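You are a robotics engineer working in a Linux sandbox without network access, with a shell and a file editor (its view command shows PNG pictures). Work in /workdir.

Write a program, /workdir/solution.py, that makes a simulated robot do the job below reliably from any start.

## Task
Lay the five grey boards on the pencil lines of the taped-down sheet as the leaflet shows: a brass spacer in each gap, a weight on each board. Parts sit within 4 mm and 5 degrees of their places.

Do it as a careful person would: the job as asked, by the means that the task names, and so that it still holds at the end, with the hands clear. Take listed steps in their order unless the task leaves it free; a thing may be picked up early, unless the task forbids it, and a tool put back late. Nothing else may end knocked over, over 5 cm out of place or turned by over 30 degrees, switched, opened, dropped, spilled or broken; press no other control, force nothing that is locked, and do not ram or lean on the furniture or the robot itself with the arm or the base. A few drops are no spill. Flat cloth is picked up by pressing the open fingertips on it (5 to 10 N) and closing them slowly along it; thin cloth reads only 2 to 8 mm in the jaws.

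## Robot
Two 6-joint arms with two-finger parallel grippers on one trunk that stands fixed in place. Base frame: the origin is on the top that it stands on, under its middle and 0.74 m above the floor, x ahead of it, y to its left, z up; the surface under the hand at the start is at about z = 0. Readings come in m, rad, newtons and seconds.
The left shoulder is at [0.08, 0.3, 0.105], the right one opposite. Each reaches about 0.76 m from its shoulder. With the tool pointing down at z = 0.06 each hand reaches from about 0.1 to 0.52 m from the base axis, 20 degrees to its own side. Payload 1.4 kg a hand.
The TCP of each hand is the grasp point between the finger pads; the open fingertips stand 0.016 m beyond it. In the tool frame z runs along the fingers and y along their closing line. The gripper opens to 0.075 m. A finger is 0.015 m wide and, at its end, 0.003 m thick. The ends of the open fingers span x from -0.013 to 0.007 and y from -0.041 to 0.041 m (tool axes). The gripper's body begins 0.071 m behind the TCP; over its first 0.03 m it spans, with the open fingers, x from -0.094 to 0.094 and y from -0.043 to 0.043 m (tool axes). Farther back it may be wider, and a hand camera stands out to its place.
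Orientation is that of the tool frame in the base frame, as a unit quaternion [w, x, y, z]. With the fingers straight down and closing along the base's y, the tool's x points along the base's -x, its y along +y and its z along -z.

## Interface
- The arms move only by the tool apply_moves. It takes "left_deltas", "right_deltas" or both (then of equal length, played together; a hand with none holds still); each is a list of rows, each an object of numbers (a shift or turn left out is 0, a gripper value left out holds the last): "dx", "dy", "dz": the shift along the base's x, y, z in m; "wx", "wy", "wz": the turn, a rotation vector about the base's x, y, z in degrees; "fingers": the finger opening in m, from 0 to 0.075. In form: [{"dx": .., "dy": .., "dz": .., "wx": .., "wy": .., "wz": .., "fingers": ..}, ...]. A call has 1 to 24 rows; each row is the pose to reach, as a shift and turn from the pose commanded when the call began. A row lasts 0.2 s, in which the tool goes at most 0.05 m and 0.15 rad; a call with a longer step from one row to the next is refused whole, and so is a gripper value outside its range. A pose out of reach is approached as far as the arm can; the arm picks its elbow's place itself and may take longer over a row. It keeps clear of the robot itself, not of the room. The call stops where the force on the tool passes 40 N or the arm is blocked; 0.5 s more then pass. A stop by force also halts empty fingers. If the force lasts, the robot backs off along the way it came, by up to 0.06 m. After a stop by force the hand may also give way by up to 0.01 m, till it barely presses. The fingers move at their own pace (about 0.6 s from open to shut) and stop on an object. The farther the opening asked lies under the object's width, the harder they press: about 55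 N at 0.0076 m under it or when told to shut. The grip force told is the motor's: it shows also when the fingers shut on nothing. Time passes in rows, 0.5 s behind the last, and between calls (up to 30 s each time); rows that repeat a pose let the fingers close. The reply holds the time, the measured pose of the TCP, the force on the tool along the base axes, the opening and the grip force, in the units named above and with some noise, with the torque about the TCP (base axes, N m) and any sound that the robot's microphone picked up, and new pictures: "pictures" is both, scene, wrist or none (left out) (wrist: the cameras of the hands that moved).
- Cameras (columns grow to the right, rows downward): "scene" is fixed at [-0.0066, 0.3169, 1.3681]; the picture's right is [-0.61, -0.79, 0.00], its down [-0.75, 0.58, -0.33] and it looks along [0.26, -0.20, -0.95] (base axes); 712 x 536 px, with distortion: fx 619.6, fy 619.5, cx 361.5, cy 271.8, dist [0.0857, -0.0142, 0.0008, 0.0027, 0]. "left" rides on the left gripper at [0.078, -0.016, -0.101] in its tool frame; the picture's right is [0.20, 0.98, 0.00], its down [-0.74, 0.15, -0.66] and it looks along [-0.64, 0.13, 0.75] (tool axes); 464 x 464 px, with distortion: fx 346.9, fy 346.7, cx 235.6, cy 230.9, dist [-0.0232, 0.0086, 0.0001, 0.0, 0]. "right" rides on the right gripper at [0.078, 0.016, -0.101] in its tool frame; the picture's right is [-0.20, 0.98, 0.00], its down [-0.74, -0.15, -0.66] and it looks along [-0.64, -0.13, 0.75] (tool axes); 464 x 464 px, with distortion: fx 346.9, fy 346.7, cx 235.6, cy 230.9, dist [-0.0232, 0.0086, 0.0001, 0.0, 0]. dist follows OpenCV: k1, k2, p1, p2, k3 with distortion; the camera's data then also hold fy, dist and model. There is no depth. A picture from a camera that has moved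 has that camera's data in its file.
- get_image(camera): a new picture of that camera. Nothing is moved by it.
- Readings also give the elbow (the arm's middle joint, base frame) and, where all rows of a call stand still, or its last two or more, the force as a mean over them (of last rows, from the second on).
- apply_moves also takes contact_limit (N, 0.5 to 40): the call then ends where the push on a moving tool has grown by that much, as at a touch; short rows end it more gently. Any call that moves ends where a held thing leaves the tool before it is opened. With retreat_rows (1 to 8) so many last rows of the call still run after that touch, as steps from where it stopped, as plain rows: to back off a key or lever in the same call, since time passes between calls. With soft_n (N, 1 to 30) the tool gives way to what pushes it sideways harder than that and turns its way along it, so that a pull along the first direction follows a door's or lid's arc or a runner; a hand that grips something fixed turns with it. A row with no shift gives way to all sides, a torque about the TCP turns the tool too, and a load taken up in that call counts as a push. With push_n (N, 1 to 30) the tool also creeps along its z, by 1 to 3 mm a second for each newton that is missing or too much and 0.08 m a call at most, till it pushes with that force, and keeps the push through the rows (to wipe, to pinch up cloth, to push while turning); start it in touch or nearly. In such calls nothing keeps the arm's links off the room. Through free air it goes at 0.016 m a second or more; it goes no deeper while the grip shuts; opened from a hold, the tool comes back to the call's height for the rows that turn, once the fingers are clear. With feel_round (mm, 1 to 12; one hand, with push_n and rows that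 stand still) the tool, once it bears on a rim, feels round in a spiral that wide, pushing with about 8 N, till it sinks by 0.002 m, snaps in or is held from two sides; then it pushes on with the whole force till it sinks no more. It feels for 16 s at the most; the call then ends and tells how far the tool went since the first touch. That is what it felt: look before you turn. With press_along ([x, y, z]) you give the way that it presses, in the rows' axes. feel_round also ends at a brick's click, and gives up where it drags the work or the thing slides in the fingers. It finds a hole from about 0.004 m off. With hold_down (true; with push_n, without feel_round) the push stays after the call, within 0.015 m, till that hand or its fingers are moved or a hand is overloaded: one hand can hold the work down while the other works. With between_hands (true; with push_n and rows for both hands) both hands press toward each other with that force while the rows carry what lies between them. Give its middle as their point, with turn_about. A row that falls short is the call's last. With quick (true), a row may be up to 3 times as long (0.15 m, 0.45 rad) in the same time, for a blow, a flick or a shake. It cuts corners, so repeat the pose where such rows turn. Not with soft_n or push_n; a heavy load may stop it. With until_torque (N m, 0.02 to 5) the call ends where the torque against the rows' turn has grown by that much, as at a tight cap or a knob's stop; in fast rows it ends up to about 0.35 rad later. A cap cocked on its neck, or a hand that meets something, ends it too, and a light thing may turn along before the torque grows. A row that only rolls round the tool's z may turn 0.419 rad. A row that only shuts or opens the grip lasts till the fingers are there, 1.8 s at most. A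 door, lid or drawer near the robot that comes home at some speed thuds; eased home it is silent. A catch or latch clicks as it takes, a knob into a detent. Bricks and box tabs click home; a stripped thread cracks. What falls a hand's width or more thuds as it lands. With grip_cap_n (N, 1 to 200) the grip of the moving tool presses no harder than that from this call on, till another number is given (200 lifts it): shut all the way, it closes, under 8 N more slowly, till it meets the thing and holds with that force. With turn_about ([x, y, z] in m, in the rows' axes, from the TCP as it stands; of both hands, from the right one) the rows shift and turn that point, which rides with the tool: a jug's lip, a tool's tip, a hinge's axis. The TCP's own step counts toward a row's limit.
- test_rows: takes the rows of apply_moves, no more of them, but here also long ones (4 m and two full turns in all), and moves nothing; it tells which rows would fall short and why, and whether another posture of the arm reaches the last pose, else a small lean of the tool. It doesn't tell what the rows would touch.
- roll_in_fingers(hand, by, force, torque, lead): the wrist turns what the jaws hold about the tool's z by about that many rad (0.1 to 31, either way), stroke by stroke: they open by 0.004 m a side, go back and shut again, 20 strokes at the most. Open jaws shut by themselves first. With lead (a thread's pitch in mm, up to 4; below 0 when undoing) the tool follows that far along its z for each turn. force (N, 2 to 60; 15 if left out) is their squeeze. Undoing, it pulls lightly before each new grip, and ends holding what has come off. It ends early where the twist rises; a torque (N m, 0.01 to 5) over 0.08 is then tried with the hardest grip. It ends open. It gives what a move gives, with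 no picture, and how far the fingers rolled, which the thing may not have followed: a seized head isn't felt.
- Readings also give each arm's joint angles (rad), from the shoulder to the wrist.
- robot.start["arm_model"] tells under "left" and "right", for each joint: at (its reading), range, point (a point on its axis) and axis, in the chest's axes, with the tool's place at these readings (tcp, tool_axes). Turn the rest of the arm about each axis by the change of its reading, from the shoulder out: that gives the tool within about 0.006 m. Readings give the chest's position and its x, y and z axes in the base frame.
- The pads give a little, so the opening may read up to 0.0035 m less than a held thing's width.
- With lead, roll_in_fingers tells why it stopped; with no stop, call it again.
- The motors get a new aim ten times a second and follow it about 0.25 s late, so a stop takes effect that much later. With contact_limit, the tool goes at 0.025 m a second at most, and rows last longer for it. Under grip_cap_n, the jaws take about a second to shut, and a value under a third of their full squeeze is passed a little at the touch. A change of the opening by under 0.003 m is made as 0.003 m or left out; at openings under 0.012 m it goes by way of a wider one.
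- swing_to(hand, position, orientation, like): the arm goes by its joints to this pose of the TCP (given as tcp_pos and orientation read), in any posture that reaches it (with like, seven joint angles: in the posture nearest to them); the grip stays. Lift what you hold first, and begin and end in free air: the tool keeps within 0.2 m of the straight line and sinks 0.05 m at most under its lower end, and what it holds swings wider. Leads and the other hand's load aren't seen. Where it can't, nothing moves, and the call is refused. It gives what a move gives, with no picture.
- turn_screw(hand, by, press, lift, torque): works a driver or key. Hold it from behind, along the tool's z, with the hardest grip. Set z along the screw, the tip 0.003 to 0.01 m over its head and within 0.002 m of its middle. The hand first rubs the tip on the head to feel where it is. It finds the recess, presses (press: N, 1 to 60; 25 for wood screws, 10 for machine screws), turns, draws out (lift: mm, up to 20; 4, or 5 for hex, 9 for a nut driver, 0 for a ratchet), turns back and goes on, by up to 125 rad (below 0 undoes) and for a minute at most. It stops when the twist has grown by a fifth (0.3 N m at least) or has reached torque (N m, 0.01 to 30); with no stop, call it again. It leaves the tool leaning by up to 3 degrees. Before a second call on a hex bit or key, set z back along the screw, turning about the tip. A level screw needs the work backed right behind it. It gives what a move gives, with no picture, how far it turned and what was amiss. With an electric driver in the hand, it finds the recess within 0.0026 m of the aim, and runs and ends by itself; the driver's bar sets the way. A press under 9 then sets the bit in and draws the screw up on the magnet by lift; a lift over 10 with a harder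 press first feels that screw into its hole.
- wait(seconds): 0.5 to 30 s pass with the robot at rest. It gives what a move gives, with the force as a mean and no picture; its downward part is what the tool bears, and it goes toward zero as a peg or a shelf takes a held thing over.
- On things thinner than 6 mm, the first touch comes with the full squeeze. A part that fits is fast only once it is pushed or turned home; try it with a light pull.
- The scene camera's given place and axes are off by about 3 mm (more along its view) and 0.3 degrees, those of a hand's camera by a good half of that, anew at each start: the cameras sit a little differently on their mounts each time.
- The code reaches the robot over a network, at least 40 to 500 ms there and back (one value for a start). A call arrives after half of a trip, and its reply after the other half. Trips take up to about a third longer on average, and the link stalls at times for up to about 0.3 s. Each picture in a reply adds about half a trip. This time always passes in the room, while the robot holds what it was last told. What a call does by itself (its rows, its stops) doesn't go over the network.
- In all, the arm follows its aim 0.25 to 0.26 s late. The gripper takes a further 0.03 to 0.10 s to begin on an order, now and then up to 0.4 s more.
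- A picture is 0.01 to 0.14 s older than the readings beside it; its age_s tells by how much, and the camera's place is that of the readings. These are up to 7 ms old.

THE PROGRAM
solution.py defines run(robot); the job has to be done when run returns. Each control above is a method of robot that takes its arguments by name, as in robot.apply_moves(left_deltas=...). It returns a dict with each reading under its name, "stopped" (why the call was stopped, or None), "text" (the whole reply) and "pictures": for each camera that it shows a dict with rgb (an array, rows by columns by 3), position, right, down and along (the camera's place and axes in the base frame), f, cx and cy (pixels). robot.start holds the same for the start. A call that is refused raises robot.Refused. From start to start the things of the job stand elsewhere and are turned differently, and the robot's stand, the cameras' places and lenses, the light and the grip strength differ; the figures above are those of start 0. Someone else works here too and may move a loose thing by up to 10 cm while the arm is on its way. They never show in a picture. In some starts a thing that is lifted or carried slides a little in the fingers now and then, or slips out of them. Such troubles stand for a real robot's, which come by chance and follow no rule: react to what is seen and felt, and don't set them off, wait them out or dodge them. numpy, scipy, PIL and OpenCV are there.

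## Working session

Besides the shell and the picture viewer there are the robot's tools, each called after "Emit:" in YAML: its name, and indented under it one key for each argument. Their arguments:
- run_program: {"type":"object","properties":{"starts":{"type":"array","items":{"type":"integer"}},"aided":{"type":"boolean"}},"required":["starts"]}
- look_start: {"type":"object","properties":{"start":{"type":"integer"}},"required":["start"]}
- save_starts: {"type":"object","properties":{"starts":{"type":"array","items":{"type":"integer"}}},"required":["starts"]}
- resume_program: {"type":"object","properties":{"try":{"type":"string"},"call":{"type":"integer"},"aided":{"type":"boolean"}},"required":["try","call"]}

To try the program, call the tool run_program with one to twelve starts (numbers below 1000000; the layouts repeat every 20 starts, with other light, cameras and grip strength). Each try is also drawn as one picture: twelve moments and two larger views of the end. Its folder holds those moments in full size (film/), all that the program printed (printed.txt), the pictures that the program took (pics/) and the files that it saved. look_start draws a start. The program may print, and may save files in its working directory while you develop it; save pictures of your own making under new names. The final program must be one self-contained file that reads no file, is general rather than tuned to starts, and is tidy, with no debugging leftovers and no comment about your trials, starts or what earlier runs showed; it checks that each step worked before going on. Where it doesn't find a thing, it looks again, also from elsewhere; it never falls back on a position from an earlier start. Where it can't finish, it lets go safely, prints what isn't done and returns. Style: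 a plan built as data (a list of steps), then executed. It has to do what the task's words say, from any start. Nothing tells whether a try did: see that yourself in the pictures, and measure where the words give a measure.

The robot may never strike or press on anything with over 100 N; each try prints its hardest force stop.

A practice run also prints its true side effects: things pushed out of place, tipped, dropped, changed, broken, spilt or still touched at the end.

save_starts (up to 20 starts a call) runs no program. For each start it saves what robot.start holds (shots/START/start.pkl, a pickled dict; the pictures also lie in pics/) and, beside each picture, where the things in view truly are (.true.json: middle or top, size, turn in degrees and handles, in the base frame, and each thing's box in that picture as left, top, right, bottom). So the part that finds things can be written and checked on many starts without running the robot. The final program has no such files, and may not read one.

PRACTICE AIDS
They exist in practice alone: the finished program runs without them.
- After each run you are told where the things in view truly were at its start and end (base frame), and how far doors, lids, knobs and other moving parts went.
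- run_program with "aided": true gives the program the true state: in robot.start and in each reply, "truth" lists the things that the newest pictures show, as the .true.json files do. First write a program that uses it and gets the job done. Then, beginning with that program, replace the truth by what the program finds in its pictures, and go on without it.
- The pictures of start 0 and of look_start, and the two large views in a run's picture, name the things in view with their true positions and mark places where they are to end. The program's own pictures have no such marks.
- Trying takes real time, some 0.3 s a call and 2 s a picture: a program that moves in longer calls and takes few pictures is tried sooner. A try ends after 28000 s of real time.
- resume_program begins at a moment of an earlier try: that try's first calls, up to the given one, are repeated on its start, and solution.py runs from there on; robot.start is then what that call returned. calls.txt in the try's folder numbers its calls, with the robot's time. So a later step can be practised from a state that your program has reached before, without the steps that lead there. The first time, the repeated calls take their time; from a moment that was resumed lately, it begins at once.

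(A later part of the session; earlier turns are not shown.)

View /workdir/v/a.png

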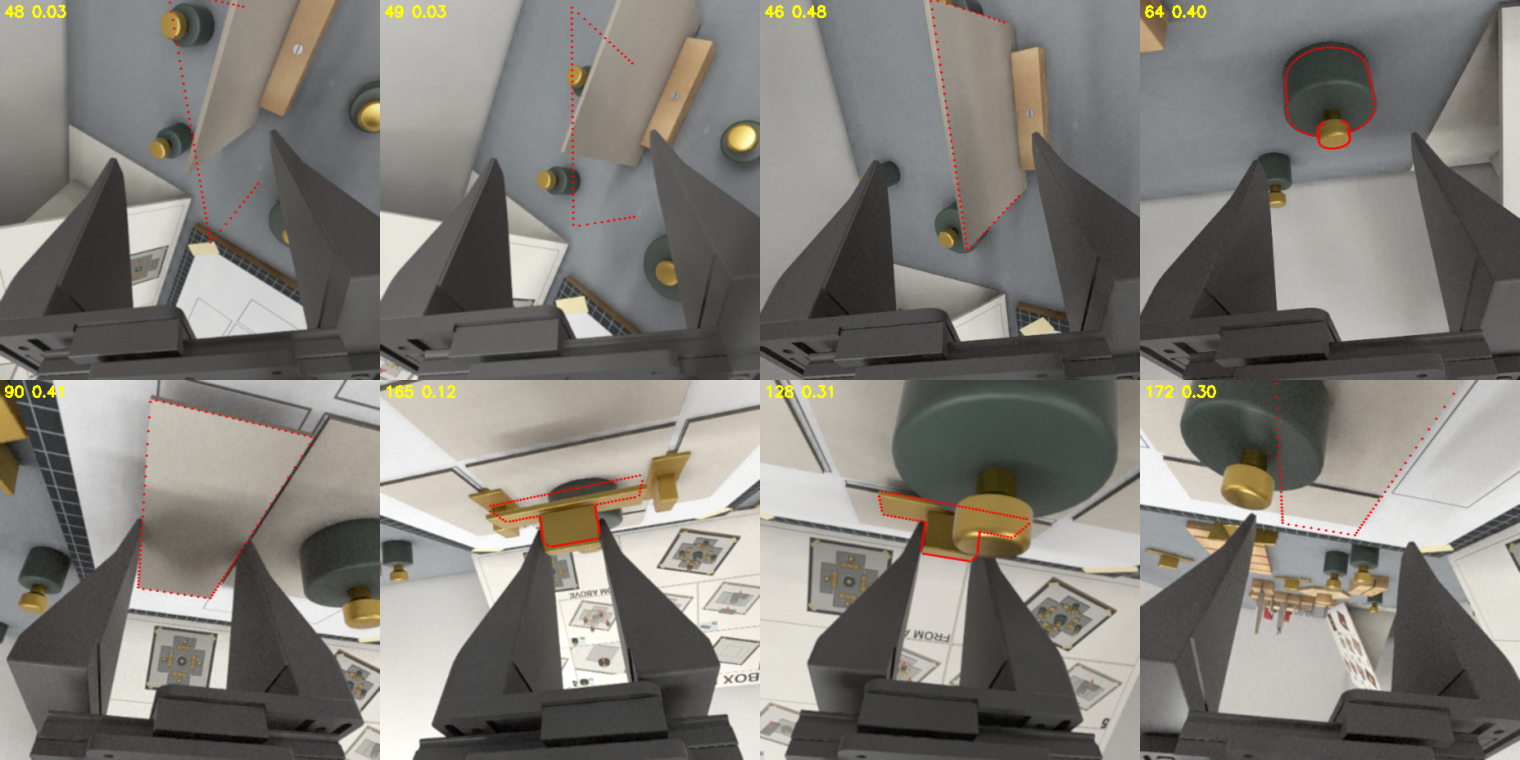

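```bash
cd /workdir && ls && wc -l src/*.py && cat src/p1_geometry.py src/p2_arm.py
```

```text
base.py
cal0.py
dev_e5.py
dev_e6.py
dev_e7.py
dev_e8.py
dev_log.py
dev_r.py
dev_x.py
dl.py
ed.py
ev.py
lib0.py
mk.sh
old
pics
plot.py
res.py
runs
sh.py
shots
solution.py
src
start0
t1.py
t10.py
t11.py
t12.py
t13.py
t14.py
t15.py
t16.py
t17.py
t18.py
t19.py
t2.py
t20.py
t21.py
t22.py
t3.py
t4.py
t5.py
t6.py
t7.py
t8.py
t9.py
v
vf.py
vis0.py
   97 src/p1_geometry.py
  240 src/p2_arm.py
  213 src/p3_room.py
  237 src/p4_view.py
  305 src/p5_things.py
  172 src/p6_look.py
  196 src/p7_plan.py
  164 src/p8_handle.py
  167 src/p9_job.py
 1791 total
"""Lay out the five boards of a box on the pencil lines, with spacers and weights.

The arms are first calibrated on the pencil lines, the table is surveyed with the hand
cameras, and then the leaflet's steps (see PLAN) are done and checked one by one.
All lengths are in metres and all poses are 4 x 4 matrices in the table's frame.
"""
import copy
import itertools
from dataclasses import dataclass
from functools import cached_property

import cv2
import numpy as np
from scipy import ndimage
from scipy.spatial import KDTree
from scipy.spatial.transform import Rotation

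X, Y, Z = np.eye(3)
DEG, MM = np.pi / 180, 1e-3
DOWN = np.diag([-1.0, 1.0, -1.0])


class Trouble(Exception):
    """Something did not work as it was meant to."""


# ---------------------------------------------------------------- poses

def turn(vector):
    """Rotation matrices of rotation vectors."""
    vector = np.array(vector, float)
    return Rotation.from_rotvec(vector.reshape(-1, 3)).as_matrix().reshape(vector.shape + (3,))


def about(axis, angle):
    return turn(np.multiply.outer(angle, axis))


def pose(rotation=np.eye(3), place=(0, 0, 0)):
    place = np.asarray(place, float)
    result = np.zeros(np.broadcast_shapes(rotation.shape[:-2], place.shape[:-1]) + (4, 4))
    result[..., :3, :3], result[..., :3, 3], result[..., 3, 3] = rotation, place, 1
    return result


def shift(*place):
    return pose(place=place[0] if len(place) == 1 else place)


def inverse(frame):
    return np.linalg.inv(frame)


def carried(frame, points):
    """Points given in a frame, in the axes that the frame is given in."""
    return np.asarray(points) @ np.swapaxes(frame[..., :3, :3], -1, -2) + (
        frame[:3, 3] if frame.ndim == 2 else frame[..., None, :3, 3])


def difference(to, start):
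    """Turn and shift (six numbers) that lead from one pose to another."""
    rotation = to[..., :3, :3] @ np.swapaxes(start[..., :3, :3], -1, -2)
    vector = Rotation.from_matrix(rotation.reshape(-1, 3, 3)).as_rotvec()
    return np.concatenate([vector.reshape(rotation.shape[:-1]),
                           to[..., :3, 3] - start[..., :3, 3]], axis=-1)


def nudged(frame, step):
    """The pose after a turn about its own origin and a shift."""
    return pose(turn(step[..., :3]) @ frame[..., :3, :3], frame[..., :3, 3] + step[..., 3:])


def line(start, end, step):
    """Poses that lead straight from one to another, at most a step apart."""
    way = difference(end, start)
    count = int(max(length(way[3:]) / step, length(way[:3]) / (5 * step))) + 1
    return nudged(start, np.outer(np.arange(1, count + 1) / count, way))


def turned(frame, pivot, rotation):
    """The pose after a turn about a point."""
    return shift(pivot) @ pose(rotation) @ shift(-pivot) @ frame


def length(vector):
    return np.linalg.norm(vector, axis=-1)


def unit(vector):
    return vector / (length(vector)[..., None] + 1e-12)


def grid(*axes):
    """All combinations of the given values, one in a row."""
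    return np.stack(np.meshgrid(*axes, indexing="ij"), axis=-1).reshape(-1, len(axes))


# ---------------------------------------------------------------- the arms

JOINT_LOW = np.array([-2.583, -1.536, 0.035, -1.536, 0.035, -2.059])
JOINT_HIGH = np.array([3.019, 2.059, 3.054, 1.536, 3.107, 2.059])
SHOULDER = np.array([0.02, 0, 0.105])
UPPER_ARM, FOREARM, WRIST_LINK = 0.264, np.array([0.245, 0, 0.06]), 0.074
WRIST_TO_TCP = np.array([0.044, 0, 0.1663])
LINK_MASSES = (1.4, 1.0, 0.45, 0.4, 0.7)
WIDEST = 0.075

# Ways in which the true arm differs from its readings: usual value and spread.
ARM_ERRORS = {
    "offset": (np.zeros(6), np.array([1, 0.5, 0.5, 2.5, 2, 3.5]) * DEG),
    "flex": (np.array([0, 0.045, 0.11, 0.2, 0.13, 0]) * DEG,
             np.array([0.001, 0.03, 0.04, 0.1, 0.1, 0.1]) * DEG),
    "play": (np.array([0, 0.18, 0, 0.03, 0.1, 0.04]) * DEG,
             np.array([0.001, 0.1, 0.05, 0.06, 0.06, 0.05]) * DEG),
    "lag": (np.array([-0.07, 0, -0.01, -0.02, 0, -0.035]) * DEG, np.full(6, 0.03 * DEG)),
    "stand": (np.array([-0.1 * DEG, -0.7 * DEG, 0, 0, 0, 0]),
              np.array([0.3 * DEG, 0.45 * DEG, 0.01 * DEG, 15 * MM, 10 * MM, 3 * MM])),
    "mount": (np.zeros(6), np.array([0.18 * DEG] * 3 + [1.5 * MM, 1.5 * MM, 2.2 * MM])),
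}
USUAL_ERRORS, ERROR_SPREAD = (np.array(column) for column in zip(*ARM_ERRORS.values()))
SIGHTING_NOISE = np.array([0.12 * DEG] * 3 + [0.45 * MM] * 3)
# How far (rad) a joint's aim leads before the joint breaks loose, and its N m per rad.
STICTION = np.array([3, 7, 6, 4.5, 5, 7]) * 1e-3
STIFFNESS = np.array([80, 80, 80, 40, 10, 10])


def forward(side, joints):
    """Tool pose, joint places and joint axes of an arm, reckoned from its foot."""
    swing = about(Z, -side * joints[..., 0])
    pitches = np.cumsum(joints[..., 1:4] - [0, np.pi / 2, np.pi / 2], axis=-1)
    upper, fore, link = (swing @ about(Y, pitches[..., i]) for i in range(3))
    shoulder = swing @ SHOULDER
    elbow = shoulder + UPPER_ARM * upper[..., 2]
    knuckle = elbow + fore @ FOREARM
    wrist = knuckle - WRIST_LINK * link[..., 2]
    hand = (link @ about(X, side * (joints[..., 4] - np.pi / 2))
            @ about(Z, side * joints[..., 5]) @ DOWN)
    places = np.stack([shoulder, shoulder, elbow, knuckle, wrist, wrist], axis=-2)
    axes = np.stack([-side * swing[..., 2], swing[..., 1], swing[..., 1], swing[..., 1],
                     side * link[..., 0], -side * hand[..., 2]], axis=-2)
    return pose(hand, wrist + hand @ WRIST_TO_TCP), places, axes


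def backward(side, tool):
    """Joint angles for tool poses, and how much stretch of the arm they leave."""
    wrist = tool[..., :3, 3] - tool[..., :3, :3] @ WRIST_TO_TCP - SHOULDER[2] * Z
    bearing = np.arctan2(wrist[..., 1], wrist[..., 0])
    hand = about(Z, -bearing) @ tool[..., :3, :3] @ DOWN
    pitch = np.arctan2(hand[..., 0, 2], hand[..., 2, 2])
    out = length(wrist[..., :2]) - SHOULDER[0] + WRIST_LINK * np.sin(pitch)
    up = wrist[..., 2] + WRIST_LINK * np.cos(pitch)
    span, a, b = np.hypot(out, up), UPPER_ARM, length(FOREARM)
    shoulder = np.arctan2(out, up) - np.arccos(
        np.clip((a * a + span * span - b * b) / (2 * a * span), -1, 1))
    elbow = np.arctan2(FOREARM[2], FOREARM[0]) + np.arccos(
        np.clip((span * span - a * a - b * b) / (2 * a * b), -1, 1))
    joints = np.stack([-side * bearing, shoulder, elbow, pitch + np.pi - shoulder - elbow,
                       np.pi / 2 - side * np.arcsin(np.clip(hand[..., 1, 2], -1, 1)),
                       side * np.arctan2(hand[..., 1, 0], hand[..., 1, 1])], axis=-1)
    return joints, a + b - span


def gravity_torques(side, joints, load):
    tool, places, axes = forward(side, joints)
    middles = [(places[..., i, :] + places[..., i + 1, :]) / 2 for i in (1, 2, 3)]
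    middles += [places[..., 4, :], places[..., 5, :] + tool[..., :3, :3] @ [0.012, 0, 0.07],
                tool[..., :3, 3]]
    torques = np.zeros(joints.shape)
    for last, (mass, middle) in enumerate(zip(LINK_MASSES + (load,), middles), start=2):
        moment = np.cross(middle[..., None, :] - places, -9.81 * mass * Z)
        torques[..., :last] += (moment * axes).sum(-1)[..., :last]
    return torques


def camera_pose(picture):
    axes = np.array([picture["right"], picture["down"], picture["along"]]).T
    return pose(Rotation.from_matrix(axes).as_matrix(), picture["position"])


class Arm:
    """One arm. It takes and gives true poses, and makes up for the friction in its joints."""

    def __init__(self, robot, name):
        self.robot, self.name = robot, name
        self.side = 1 if name == "left" else -1
        self.foot = shift(0.06, 0.3 * self.side, 0)
        self.errors, self.sightings = USUAL_ERRORS.copy(), []
        self.doubt = np.diag(ERROR_SPREAD.ravel() ** 2)
        self.trim = np.zeros(6)
        self.holding = self.held = None  # a thing, and its pose in the tool frame
        self.white = self.sight = None  # the paper's colour, and the camera's field, in its pictures
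        self.read(robot.start)
        self.nominal_mount = (inverse(self.foot @ forward(self.side, self.joints)[0])
                              @ camera_pose(robot.start["pictures"][name]))

    def read(self, reply, aim=None):
        w, x, y, z = reply[self.name + "_orientation"]
        tool = pose(Rotation.from_quat([x, y, z, w]).as_matrix(), reply[self.name + "_tcp_pos"])
        self.joints = backward(self.side, inverse(self.foot) @ tool)[0]
        self.aim, self.width = self.joints if aim is None else aim, reply[self.name + "_width"]
        if self.holding:
            self.holding.pose = self.tool @ self.held

    @property
    def load(self):
        return self.holding.kind.mass if self.holding else 0.0

    # From readings to true poses and back.

    def slack(self, joints, push, errors):
        torques = gravity_torques(self.side, joints, self.load)
        offset, flex, play, lag = errors[:4]
        return offset + flex * torques + play * np.tanh(torques / 0.05) + lag * np.tanh(push / 1e-3)

    def stand(self, errors):
        return nudged(self.foot, errors[4])

    def tool_at(self, joints, push=0.0, errors=None):
        errors = self.errors if errors is None else errors
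        return self.stand(errors) @ forward(self.side, joints + self.slack(joints, push, errors))[0]

    def mount(self, errors=None):
        """The camera's pose in the tool frame."""
        return nudged(self.nominal_mount, (self.errors if errors is None else errors)[5])

    @property
    def tool(self):
        return self.tool_at(self.joints, self.aim - self.joints)

    def solve(self, tool, push=0.0):
        """Joint readings for true tool poses, and how far (rad) each keeps from a limit."""
        true, stretch = backward(self.side, inverse(self.stand(self.errors)) @ tool)
        joints = true - self.slack(true - self.errors[0], push, self.errors)
        room = np.minimum(joints - JOINT_LOW, JOINT_HIGH - joints).min(-1)
        return joints, np.minimum(room, 8 * stretch)

    def camera_at(self, joints, push, errors):
        return self.tool_at(joints, push, errors) @ self.mount(errors)

    def calibrate(self, camera):
        """Take in that the camera is now seen to have this true pose."""
        self.sightings.append((self.joints, self.aim - self.joints, camera))
        joints, pushes, cameras = (np.array(column) for column in zip(*self.sightings))
        ahead = shift(0, 0, 0.15)

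        def misfit(scaled):
            errors = USUAL_ERRORS + scaled.reshape(-1, 6) * ERROR_SPREAD
            reckoned = self.camera_at(joints, pushes, errors)
            return (difference(reckoned @ ahead, cameras @ ahead) / SIGHTING_NOISE).ravel()

        scaled = ((self.errors - USUAL_ERRORS) / ERROR_SPREAD).ravel()
        ones = np.eye(scaled.size)
        for _ in range(3):
            now = misfit(scaled)
            slopes = np.array([misfit(scaled + 1e-3 * one) - now for one in ones]).T / 1e-3
            weights = 1 / (1 + (now / 3) ** 2) if len(joints) > 5 else np.ones(now.size)
            certainty = slopes.T * weights @ slopes + ones
            scaled = scaled - np.linalg.solve(certainty, slopes.T * weights @ now + scaled)
        self.errors = USUAL_ERRORS + scaled.reshape(-1, 6) * ERROR_SPREAD
        self.doubt = np.linalg.inv(certainty) * np.outer(ERROR_SPREAD, ERROR_SPREAD)

    # Moving.

    def send(self, aims, fingers=None, step=0.04, **options):
        """Command the joints through these aims, in rows that are short enough."""
        rows, last = [], self.aim
        for aim in aims:
            for count in itertools.count(1):
                part = np.linspace(last, aim, count + 1)
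                tools = forward(self.side, part)[0]
                steps = difference(tools[1:], tools[:-1])
                if length(steps[:, 3:]).max() < step and length(steps[:, :3]).max() < 0.14:
                    break
            rows += list(part[1:])
            last = aim
        for first in range(0, len(rows), 24):
            part = np.array(rows[first:first + 24])
            steps = difference(forward(self.side, part)[0], forward(self.side, self.aim)[0])
            names = ("wx", "wy", "wz", "dx", "dy", "dz")
            deltas = [dict(zip(names, (row / ([DEG] * 3 + [1] * 3)).tolist())) for row in steps]
            if fingers is not None:
                deltas = [dict(row, fingers=float(fingers)) for row in deltas]
            reply = self.robot.apply_moves(**{self.name + "_deltas": deltas}, **options)
            stopped = reply["stopped"] or next((key for key in reply if "out of reach" in key), None)
            self.read(reply, None if stopped else part[-1])
            if stopped:
                raise Trouble(f"the {self.name} arm stopped short ({stopped})")

    def sag(self, joints):
        """How far the joints' aims have to lead to bear the load."""
        torques = gravity_torques(self.side, joints, 0) - gravity_torques(self.side, joints, self.load)
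        return torques / STIFFNESS + self.trim

    def follow(self, path, **options):
        """Pass through joint readings; each joint's aim leads by its friction."""
        path = np.array(path)
        leads = STICTION / 2 * np.tanh(np.diff(path, axis=0, prepend=[self.joints]) / 2e-3)
        self.send(path + leads + self.sag(path), **options)

    def postures(self, tools):
        joints, room = self.solve(np.asarray(tools))
        if room.min() < 0.005:
            raise Trouble(f"the {self.name} arm cannot reach there")
        return joints

    def glide(self, tool, step=0.012, **options):
        """Move the tool in a straight line."""
        self.follow(self.postures(line(self.tool, tool, step)), **options)

    def ease(self, tools, shake=1.8, rest=8, **options):
        """Move through poses while a fading shake keeps the joints from sticking."""
        path = self.postures([*tools, *[tools[-1]] * rest])
        rows = np.arange(len(path))
        sizes = np.interp(rows, [len(path) - rest - 2, len(path) - 2, len(path) - 1], [shake, 0.5, 0])
        shakes = np.outer(sizes * (-1) ** rows, STICTION * [1, 1, 1, -1, 1, 1])
        self.send(path + shakes + self.sag(path), **options)

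    def settle(self, tool, within=1.5 * MM, **options):
        """Come to rest at a pose in free air, and learn what the aims need for that."""
        for _ in range(4):
            self.ease(line(self.tool, tool, 0.008), **options)
            miss = length(difference(tool, self.tool)[3:])
            if miss < 0.012:
                self.trim = np.clip(self.trim + 0.6 * (self.postures(tool) - self.joints), -0.03, 0.03)
            if miss < within:
                break
        if miss > within + 3 * MM:
            raise Trouble(f"the {self.name} hand is held up by something")

    def grip(self, fingers, **options):
        self.send([self.aim] * 2, fingers=fingers, **options)

    def relax(self):
        """Stop pressing on whatever the tool touches."""
        self.send([self.joints + self.trim])
```

```bash
cd /workdir && cat src/p3_room.py src/p4_view.py
```

```text
# ---------------------------------------------------------------- shapes

@dataclass
class Solid:
    """An upright box or cylinder in a thing's frame; `size` is x, y (or diameter) and height."""
    size: tuple
    bottom: float = 0.0
    round: bool = False
    stuff: str = ""
    bevel: float = 0.0

    @cached_property
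    def corners(self):
        x, y, height = self.size
        ring = (about(Z, np.arange(24) * 15 * DEG) @ X * x / 2 if self.round
                else grid([-x / 2, x / 2], [-y / 2, y / 2], [0]))
        return np.vstack([ring + self.bottom * Z, ring + (self.bottom + height) * Z])

    @cached_property
    def kernel(self):
        """The corners of what is left when the surface is taken off as deep as the bevel."""
        return Solid(np.array(self.size) - 2 * self.bevel, self.bottom + self.bevel, self.round).corners

    def distance(self, points):
        beyond = np.abs(points - (self.bottom + self.size[2] / 2) * Z) - np.array(self.size) / 2
        if self.round:
            beyond[..., :2] = (length(points[..., :2]) - self.size[0] / 2)[..., None] - [0, 1]
        return length(np.maximum(beyond, 0)) + np.minimum(beyond.max(-1), 0)


# Cross-sections of a finger: tool z, inner and outer face (from the pad), back and front edge.
FINGER = np.array([[16, 0, 3.2, -7.5, 6.5], [-13, 0.5, 8.5, -25, 6.5],
                   [-50, 3, 27, -68, 6], [-66, 4, 28, -88, 6]]) * MM
# Balls round the rest of the hand: tool x, y, z and radius.
HAND_BALLS = np.vstack([
    grid([-0.079, -0.056, -0.032, -0.009], np.linspace(-0.035, 0.035, 4), [-0.083], [0.016]),
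    grid([-0.044], [0], [-0.115, -0.145, -0.175], [0.036]),
    [[0.02, 0, -0.112, 0.02], [0.05, 0, -0.112, 0.02]],
    grid([0.086], [-0.016, 0.016], [-0.11], [0.022])])


def finger_hulls(width):
    """Corners of convex pieces that make up the two fingers."""
    for sign in (-1, 1):
        sections = [grid([back, front], sign * (width / 2 + np.array([inner, outer])), [z])
                    for z, inner, outer, back, front in FINGER]
        yield from (np.vstack(pair) for pair in zip(sections, sections[1:]))


def hand_balls(width):
    """Balls (x, y, z, radius) on the hand; the farther from the tips, the more margin."""
    balls = [HAND_BALLS]
    for z in np.array([16, 7, -3, -13, -25, -37, -50, -66]) * MM:
        inner, outer, back, front = (np.interp(-z, -FINGER[:, 0], c) for c in FINGER.T[1:])
        across = np.linspace(back, front, int((front - back) / 0.016) + 2)
        faces = width / 2 + np.array([inner, outer])
        balls.append(grid(across, np.r_[-faces, faces], [z], [0.04 * (FINGER[0, 0] - z)]))
    return np.vstack(balls)


def balls_on(hulls):
    """Points (x, y, z, 0) on the corners of hulls and midway between them."""
    corners = [hull[::len(hull) // 16 + 1] for hull in hulls]
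    points = np.vstack([(hull[:, None] + hull)[np.triu_indices(len(hull))] / 2 for hull in corners])
    cells = np.unique(np.rint(points / 0.012), axis=0, return_index=True)[1]
    return np.c_[points[cells], np.zeros(len(cells))]


# ---------------------------------------------------------------- the room

SHEET_HEIGHT, PAPER, MAT = 0.012, 0.29, 0.32
MAT_BLOCK = Solid((MAT, MAT, 0.1), -0.1)
# The table's edges as seen from the sheet; walls and shelves may stand at the far and left ones.
TABLE_NEAR, TABLE_FAR, TABLE_LEFT = -0.44, 0.375, 0.55
WALL_BLOCK = Solid((2, 2, 2), -1)
STAND_POST = Solid((0.1, 0.1, 1.4), round=True)
ARM_COLUMN = Solid((0.11, 0.11, 0.15), round=True)
CELL, ROOM_CORNER, ROOM_CELLS = 0.01, np.array([-0.15, -0.75, 0.055]), (105, 151, 30)
LOW_CLUTTER, TALL_CLUTTER = 0.13, 0.3
TOUCH = 1000


class Room:
    """What the arms have to keep clear of: known things, and space not yet seen to be free."""

    def __init__(self, sheet, arms):
        self.sheet, self.things = sheet, []
        self.fixed = [(sheet, MAT_BLOCK), (np.eye(4), STAND_POST)]
        self.fixed += [(sheet @ shift(TABLE_FAR + 1, 0, 0), WALL_BLOCK),
                       (sheet @ shift(0, TABLE_LEFT + 1.02, 0), WALL_BLOCK)]
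        self.fixed += [(arm.foot, ARM_COLUMN) for arm in arms]
        cells = ROOM_CORNER + CELL * grid(*map(np.arange, ROOM_CELLS))
        beyond = carried(inverse(sheet), cells)[:, 0] > MAT / 2
        low = cells[:, 2] < np.where(beyond, TALL_CLUTTER, LOW_CLUTTER)
        self.full = (low & (self.ground(cells) == 0)).reshape(ROOM_CELLS)

    def ground(self, points):
        """The height of the table or the sheet under points."""
        return SHEET_HEIGHT * (np.abs(carried(inverse(self.sheet), points)[..., :2]).max(-1) < MAT / 2)

    def clear_away(self, free):
        """Take cells out of the unseen space, and with them all that would float above them."""
        self.full[self.full] = ~free
        self.full = np.logical_and.accumulate(self.full, axis=2)
        self.__dict__.pop("depth", None)

    @property
    def unseen(self):
        return ROOM_CORNER + CELL * np.argwhere(self.full)

    @cached_property
    def depth(self):
        """How deep each cell lies in unseen space (below zero: how far from it)."""
        return CELL * np.where(self.full, ndimage.distance_transform_edt(self.full) - 0.5,
                               0.5 - ndimage.distance_transform_edt(~self.full))

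    def clearance(self, points, ignore=None):
        """How far points keep from the table and from all that is known."""
        solids = self.fixed + [(thing.pose, solid) for thing in self.things
                               if thing is not ignore for solid in thing.kind.solids]
        least = points[..., 2].copy()
        low, high = points.min(-2), points.max(-2)
        for frame, solid in solids:
            place = frame[:3, 3]
            near = length(place - np.clip(place, low, high)) < length(solid.size) + 0.06
            away = solid.distance(carried(inverse(frame), points[near]))
            least[near] = np.minimum(least[near], away)
        return least

    def intrusion(self, points, radii):
        """How far sets of balls reach into unseen space, with a margin."""
        cells = np.moveaxis((points - ROOM_CORNER) / CELL, -1, 0)
        depth = ndimage.map_coordinates(self.depth, cells, order=1, mode="nearest")
        under = np.maximum(ROOM_CORNER[2] - 0.03 - points[..., 2], 0)
        return np.maximum(depth - under + radii + 0.006, 0).max(-1)

    def risk(self, arm, joints, width, load=None, ignore=None, margin=0.02, floor=0.0):
        """A cost for each of some postures; it is over TOUCH where the arm would touch something."""
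        hand = hand_balls(width)
        balls = hand if load is None else np.vstack([hand, load])
        places = carried(arm.stand(arm.errors), forward(arm.side, joints + arm.errors[0])[1])
        shoulder, elbow, knuckle = (places[:, None, i] for i in (1, 2, 3))
        points = carried(arm.tool_at(joints), balls[:, :3])
        share = np.clip(((points - shoulder) * (elbow - shoulder)).sum(-1) / UPPER_ARM ** 2, 0, 1)
        own = (length(points - shoulder - share[..., None] * (elbow - shoulder)) - balls[:, 3]).min(1)
        forearm = knuckle + np.array([0, 0.2, 0.4])[:, None] * (elbow - knuckle)
        points, radii = np.hstack([points, forearm]), np.r_[balls[:, 3], [0.04] * 3]
        away = self.clearance(points, ignore) - radii
        tips = np.r_[balls[:, 2] > -0.02, [False] * 3]
        gaps = np.stack([away[:, tips].min(1) / (0.4 * margin), away[:, ~tips].min(1) / margin,
                         (own - 0.04) / 0.035])
        lowness = np.maximum(floor - (points[..., 2] - radii).min(1), 0)
        return ((20 * np.clip(1 - gaps, 0, 2) ** 2).sum(0) + TOUCH * (gaps.min(0) < 0)
                + 1000 * (self.intrusion(points, radii) + lowness))


# ---------------------------------------------------------------- ways through the room

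def raised(arm, joints, rise):
    """A posture above this one; the tool tilts and draws in as far as reach demands."""
    tool = arm.tool_at(joints)
    out = unit((tool[:3, 3] - arm.foot[:3, 3]) * [1, 1, 0])
    tilt, back = grid(np.arange(0, 61, 6) * DEG, np.arange(0, 0.16, 0.02)).T
    steps = np.hstack([np.outer(tilt, np.cross(out, Z)), rise * Z - np.outer(back, out)])
    postures, room = arm.solve(nudged(tool, steps))
    return postures[np.argmin(tilt + 8 * back + 100 * (room < 0.05))] if room.max() > 0.05 else joints


def best_way(room, arm, goal, width):
    """The lowest clear path of joint readings to a posture, and its cost."""
    load = balls_on(arm.holding.hulls(inverse(arm.tool))) if arm.holding else None
    ends = np.array([arm.joints, goal])
    heights = arm.tool_at(ends)[:, 2, 3]

    def risk(joints):
        return room.risk(arm, joints, width, load, arm.holding, floor=0.05)

    at_ends, options = risk(ends), []
    for level in (0, 0.085, 0.115, 0.15, 0.2, 0.26, 0.33):
        if level and level <= heights.min():
            continue
        above = [raised(arm, joints, level - height) if level > height else joints
                 for joints, height in zip(ends, heights)]
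        for detour in ([], [rest_posture(arm, 20 * DEG)]):
            corners = np.array([ends[0], above[0], *detour, above[1], goal])
            samples = np.vstack([np.linspace(a, b, int(np.abs(b - a).max() / 0.04) + 2)
                                 for a, b in zip(corners, corners[1:])])
            risks = risk(samples)
            excused = at_ends * np.exp(-(length(samples[:, None] - ends) / 0.25) ** 4)
            excess = np.maximum(risks - excused.max(1), 0).max()
            steps = length(np.diff(corners, axis=0))
            options.append((excess + risks.mean() + 10 * level + 5 * len(detour), corners[1:][steps > 0]))
            if excess < 5:
                break
        if options[-1][0] < 10 * level + 1:
            break
    return min(options, key=lambda option: option[0])


def travel(room, arm, goal, fingers=None):
    cost, path = best_way(room, arm, goal, max(arm.width, fingers or 0))
    if cost > 0.9 * TOUCH:
        raise Trouble(f"the {arm.name} arm has no clear way")
    if len(path):
        arm.follow(path, fingers=fingers)


def rest_posture(arm, bearing=75 * DEG):
    """The arm drawn in, with the hand high and turned out to its own side."""
    outward = about(Z, bearing * arm.side)
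    return backward(arm.side, pose(outward @ about(Y, -25 * DEG) @ DOWN, outward @ [0.2, 0, 0.23]))[0]


# ---------------------------------------------------------------- pictures

def sample(image, pixels):
    """Values of an image at fractional pixel positions (column, row)."""
    where = [pixels[..., 1], pixels[..., 0]]
    if image.ndim == 3:
        return np.stack([sample(image[..., i], pixels) for i in range(image.shape[2])], -1)
    return ndimage.map_coordinates(image, where, order=1, mode="nearest", output=np.float32)


def materials(rgb):
    """Which pixels show which material, judged by their colour against the paper's."""
    red, green, blue = np.moveaxis(np.log(cv2.GaussianBlur(rgb, (0, 0), 1.1) + 0.02), 2, 0)
    warm, tint = red - blue, green - (red + blue) / 2
    brass = tint > np.maximum(0.125, 0.035 + 0.15 * warm)
    iron = (tint > 0.06) & (warm < 0.15) & (green < -0.8)
    return {"brass": brass & ~iron, "iron": iron,
            "card": (warm > 0.095) & (warm < 0.27) & (np.abs(tint - 0.015) < 0.03),
            "wood": (warm > 0.35) & ~brass,
            "table": (warm < -0.025) & (tint < 0.035) & (green > -1.15)}


class View:
    """A picture with the true pose of its camera, which may be off by about `doubt`.

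    `free` marks the pixels that are not blocked, at first by the hulls of the hand.
    """

    def __init__(self, picture, camera, white=None, hand=(), doubt=2 * MM):
        self.picture, self.camera, self.doubt = picture, camera, doubt
        rgb = picture["rgb"].astype(np.float32) / np.float32(255 if white is None else white)
        self.smooth, self.stuff = cv2.GaussianBlur(rgb, (0, 0), 0.6), materials(rgb)
        self.shade = np.log(cv2.GaussianBlur(rgb.mean(2), (0, 0), 0.7) + 0.02)
        self.free = np.pad(~self.shadow(hand, 4)[2:-2, 2:-2], 2)

    def but(self, **changes):
        view = copy.copy(self)
        view.__dict__.update(changes)
        return view

    def past(self, things):
        """The view without what these things cover."""
        hulls = [hull for thing in things for hull in thing.hulls()]
        return self.but(free=self.free & ~self.shadow(hulls, 3))

    @property
    def place(self):
        return self.camera[:3, 3]

    def pixels_for(self, size, point):
        return size * self.picture["f"] / length(point - self.place)

    def local(self, points):
        return (points - self.place) @ self.camera[:3, :3]

    def project(self, points):
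        local, lens = self.local(points), self.picture
        x, y = np.moveaxis(np.clip(local[..., :2] / np.maximum(local[..., 2:], 1e-4), -2, 2), -1, 0)
        k1, k2, p1, p2, k3 = lens["dist"]
        r2 = np.minimum(x * x + y * y, 1.5)
        scale = 1 + r2 * (k1 + r2 * (k2 + r2 * k3))
        return np.stack([
            (x * scale + 2 * p1 * x * y + p2 * (r2 + 2 * x * x)) * lens["f"] + lens["cx"],
            (y * scale + 2 * p2 * x * y + p1 * (r2 + 2 * y * y)) * lens["fy"] + lens["cy"]], -1)

    def slopes(self, points, normals, pivot):
        """How far points move along picture directions as their thing turns and shifts."""
        local = self.local(points)
        inward = -(normals * local[:, :2]).sum(1) / local[:, 2]
        pull = np.c_[normals, inward] * self.picture["f"] / local[:, 2:] @ self.camera[:3, :3].T
        return np.hstack([np.cross(points - pivot, pull), pull])

    def shadow(self, hulls, grow=0):
        """The pixels that convex hulls cover."""
        mask = np.zeros(self.shade.shape, np.uint8)
        for hull in hulls:
            if self.local(hull)[:, 2].max() > 0:
                outline = cv2.convexHull(self.project(hull).astype(np.float32))
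                cv2.fillConvexPoly(mask, np.rint(outline * 16).astype(np.int32), 1, shift=4)
        kernel = cv2.getStructuringElement(cv2.MORPH_ELLIPSE, (2 * abs(grow) + 1,) * 2)
        return (cv2.dilate if grow > 0 else cv2.erode)(mask, kernel) > 0

    def on(self, mask, pixels):
        """A mask's values at pixel positions; outside the picture, those of its rim."""
        column, row = np.moveaxis(np.rint(pixels).astype(int), -1, 0)
        return mask[np.clip(row, 0, mask.shape[0] - 1), np.clip(column, 0, mask.shape[1] - 1)]

    def shows(self, points, mask=True):
        """Whether points lie on free pixels, or on those free pixels that a mask marks."""
        return self.on(self.free & mask, self.project(points))


def hand_view(arm):
    picture = arm.robot.get_image(camera=arm.name)["pictures"][arm.name]
    tool, reach = arm.tool, arm.side * (arm.width / 2 + np.array([-0.034, 0.03]))
    hulls = [*finger_hulls(arm.width), grid([-0.02, 0.008], reach, [-0.074, -0.063]),
             grid([-0.094, 0.004], [-0.048, 0.048], [-0.1, -0.071])]
    return View(picture, tool @ arm.mount(), arm.white, [carried(tool, hull) for hull in hulls])


def scene_view(robot, sheet=None):
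    picture = robot.get_image(camera="scene")["pictures"]["scene"]
    view = View(picture, camera_pose(picture))
    return view if sheet is None else View(picture, view.camera, paper_white(view, sheet), doubt=5 * MM)


def paper_white(view, sheet):
    points = carried(sheet, grid(*[np.linspace(-0.12, 0.12, 25)] * 2, [0]))
    colours = sample(view.picture["rgb"], view.project(points[view.shows(points)]))
    return np.median(colours[colours.sum(1) >= np.percentile(colours.sum(1), 60)], axis=0)


def refine(start, measure, spread, reaches):
    """Fit a pose to picture measurements, which are sought less and less far from it.

    `spread` tells how far the pose may well be turned and shifted, and goes on for any further
    unknowns. `measure(pose, reach, *further)` gives slopes, misses and weights.
    """
    change, hold = np.zeros(len(spread)), 1 / np.asarray(spread) ** 2
    for reach in reaches:
        slopes, misses, weights = measure(nudged(start, change[:6]), reach, *change[6:])
        change += np.linalg.solve(slopes.T * weights @ slopes + np.diag(hold),
                                  slopes.T * weights @ misses - hold * change)
    return nudged(start, change[:6]), change[6:]


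def edge_points(corners, spacing):
    """Points along the sides of a polygon, and the direction of their side."""
    points, ways = [], []
    for a, b in zip(corners, np.roll(corners, -1, axis=0)):
        count = max(int(length(b - a) / spacing), 2)
        points.append(a + np.linspace(0.05, 0.95, count)[:, None] * (b - a))
        ways.append(np.tile(unit(b - a), (count, 1)))
    return np.vstack(points), np.vstack(ways)


def rectangle(x, y, z=0.0):
    return np.array([[-x, -y, 2 * z], [x, -y, 2 * z], [x, y, 2 * z], [-x, y, 2 * z]]) / 2


def across(view, points, ways):
    """Pixels of edge points, with unit vectors along and across the edge in the picture."""
    pixels = view.project(points)
    along = unit(view.project(points + MM * ways) - pixels)
    return pixels, along, along[:, ::-1] * [1, -1]


# ---------------------------------------------------------------- the sheet

FLOOR_SIZE, WALL_HEIGHT, GAP, BOARD = (0.13, 0.11), 0.05, 0.006, 0.0023
PENCIL = 0.5 * MM


def pencil_lines():
    x, y = FLOOR_SIZE
    out = GAP + WALL_HEIGHT / 2
    outlines = [(0, 0, x, y)]
    outlines += [(0, sign * (y / 2 + out), x, WALL_HEIGHT) for sign in (-1, 1)]
    outlines += [(sign * (x / 2 + out), 0, WALL_HEIGHT, y) for sign in (-1, 1)]
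    lines = [edge_points(rectangle(a + PENCIL, b + PENCIL) + [u, v, 0], 0.003)
             for u, v, a, b in outlines]
    return [np.vstack(column) for column in zip(*lines)]


LINE_POINTS, LINE_WAYS = pencil_lines()


def find_sheet(view):
    """The rough pose of the white sheet on its dark mat, or None."""
    step = 0.003
    xs, ys = np.arange(-0.1, 0.8, step), np.arange(-0.65, 0.65, step)
    pixels = view.project(grid(xs, ys, [SHEET_HEIGHT])).reshape(len(xs), len(ys), 2)
    shade, seen = sample(view.shade, pixels), view.on(view.free, pixels)
    shade = np.where(seen, shade - np.median(shade[seen]), 0).astype(np.float32)
    offsets = grid(*[np.arange(-76, 77) * step] * 2, [0])
    best = (0.7, None)
    for yaw in np.arange(-45, 45) * DEG:
        ring = np.abs(offsets @ about(Z, yaw)).max(1).reshape(153, 153)
        paper = np.abs(ring - PAPER / 2 + 0.006) < 0.006
        mat = (ring > PAPER / 2) & (ring < MAT / 2 - 0.003)
        kernel = (paper / paper.sum() - mat / mat.sum()).astype(np.float32)
        contrast = cv2.filter2D(shade, -1, kernel, borderType=cv2.BORDER_CONSTANT)
        i, j = np.unravel_index(contrast.argmax(), contrast.shape)
        if contrast[i, j] > best[0]:
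            best = contrast[i, j], pose(about(Z, yaw), [xs[i], ys[j], SHEET_HEIGHT])
    return best[1]


def line_misses(view, sheet, reach):
    """For the pencil lines in a view: slopes, misses in pixels, and where a line was found."""
    points, offsets = carried(sheet, LINE_POINTS), np.arange(-reach - 3, reach + 3.1, 0.5)
    pixels, along, normals = across(view, points, LINE_WAYS @ sheet[:3, :3].T)
    scan = pixels[:, None] + offsets[:, None] * normals[:, None]
    profile = np.mean([sample(view.shade, scan + k * along[:, None]) for k in range(-2, 3)], 0)
    free = ndimage.minimum_filter1d(view.on(view.free, scan), 13, axis=1)[:, 6:-6]
    sides = np.minimum(profile[:, :-12], profile[:, 12:])
    bare = np.abs(profile[:, :-12] - profile[:, 12:]) < 0.1
    dark = (sides - profile[:, 6:-6]) * (free & bare)
    best, rows = dark.argmax(1), np.arange(len(points))
    window = best[:, None] + np.arange(13)
    core = sides[rows, best, None] - 0.3 * dark[rows, best, None] - profile[rows[:, None], window]
    core = np.maximum(core, 0)
    misses = (core * offsets[window]).sum(1) / (core.sum(1) + 1e-9)
    return view.slopes(points, normals, sheet[:3, 3]), misses, dark[rows, best] > 0.03


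def fit_lines(view, guesses):
    """The pose at which the bare sheet's pencil lines appear in a view, or None."""
    ground = cv2.morphologyEx(view.shade, cv2.MORPH_CLOSE, np.ones((7, 7)))
    paper = (ground > np.percentile(ground, 90) - 0.7) & view.free
    paper = ndimage.binary_erosion(paper, np.ones((7, 7)))
    away = ndimage.distance_transform_edt((ground - view.shade) * paper < 0.06)
    downhill = -np.dstack(np.gradient(cv2.GaussianBlur(away, (0, 0), 1))[::-1])

    def roughly(sheet, reach):
        points = carried(sheet, LINE_POINTS[::3])
        pixels = view.project(points)
        misses = sample(away, pixels)
        weights = view.on(paper, pixels) / (1 + (misses / reach) ** 2) ** 2 / reach ** 2
        return view.slopes(points, sample(downhill, pixels), sheet[:3, 3]), misses, weights

    def agreement(sheet):
        pixels = view.project(carried(sheet, LINE_POINTS))
        return (view.on(paper, pixels) * (np.exp(-sample(away, pixels) ** 2 / 2) - 0.4)).sum()

    def finely(sheet, reach):
        slopes, misses, found = line_misses(view, sheet, 1)
        return slopes, misses, 10 * found / (1 + (misses / reach) ** 2)

    spread = [0.06] * 3 + [0.03] * 3
    tries = [refine(guess, roughly, spread, (20, 12, 8, 5, 4, 3, 2, 2, 1.5))[0] for guess in guesses]
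    sheet = refine(max(tries, key=agreement), finely, spread, (1, 1, 0.5, 0.5, 0.5))[0]
    _, misses, found = line_misses(view, sheet, 1)
    matched, in_sight = (found & (np.abs(misses) < 0.5)).sum(), view.shows(carried(sheet, LINE_POINTS)).sum()
    return sheet if matched > max(0.65 * in_sight, 0.45 * len(LINE_POINTS)) else None
```

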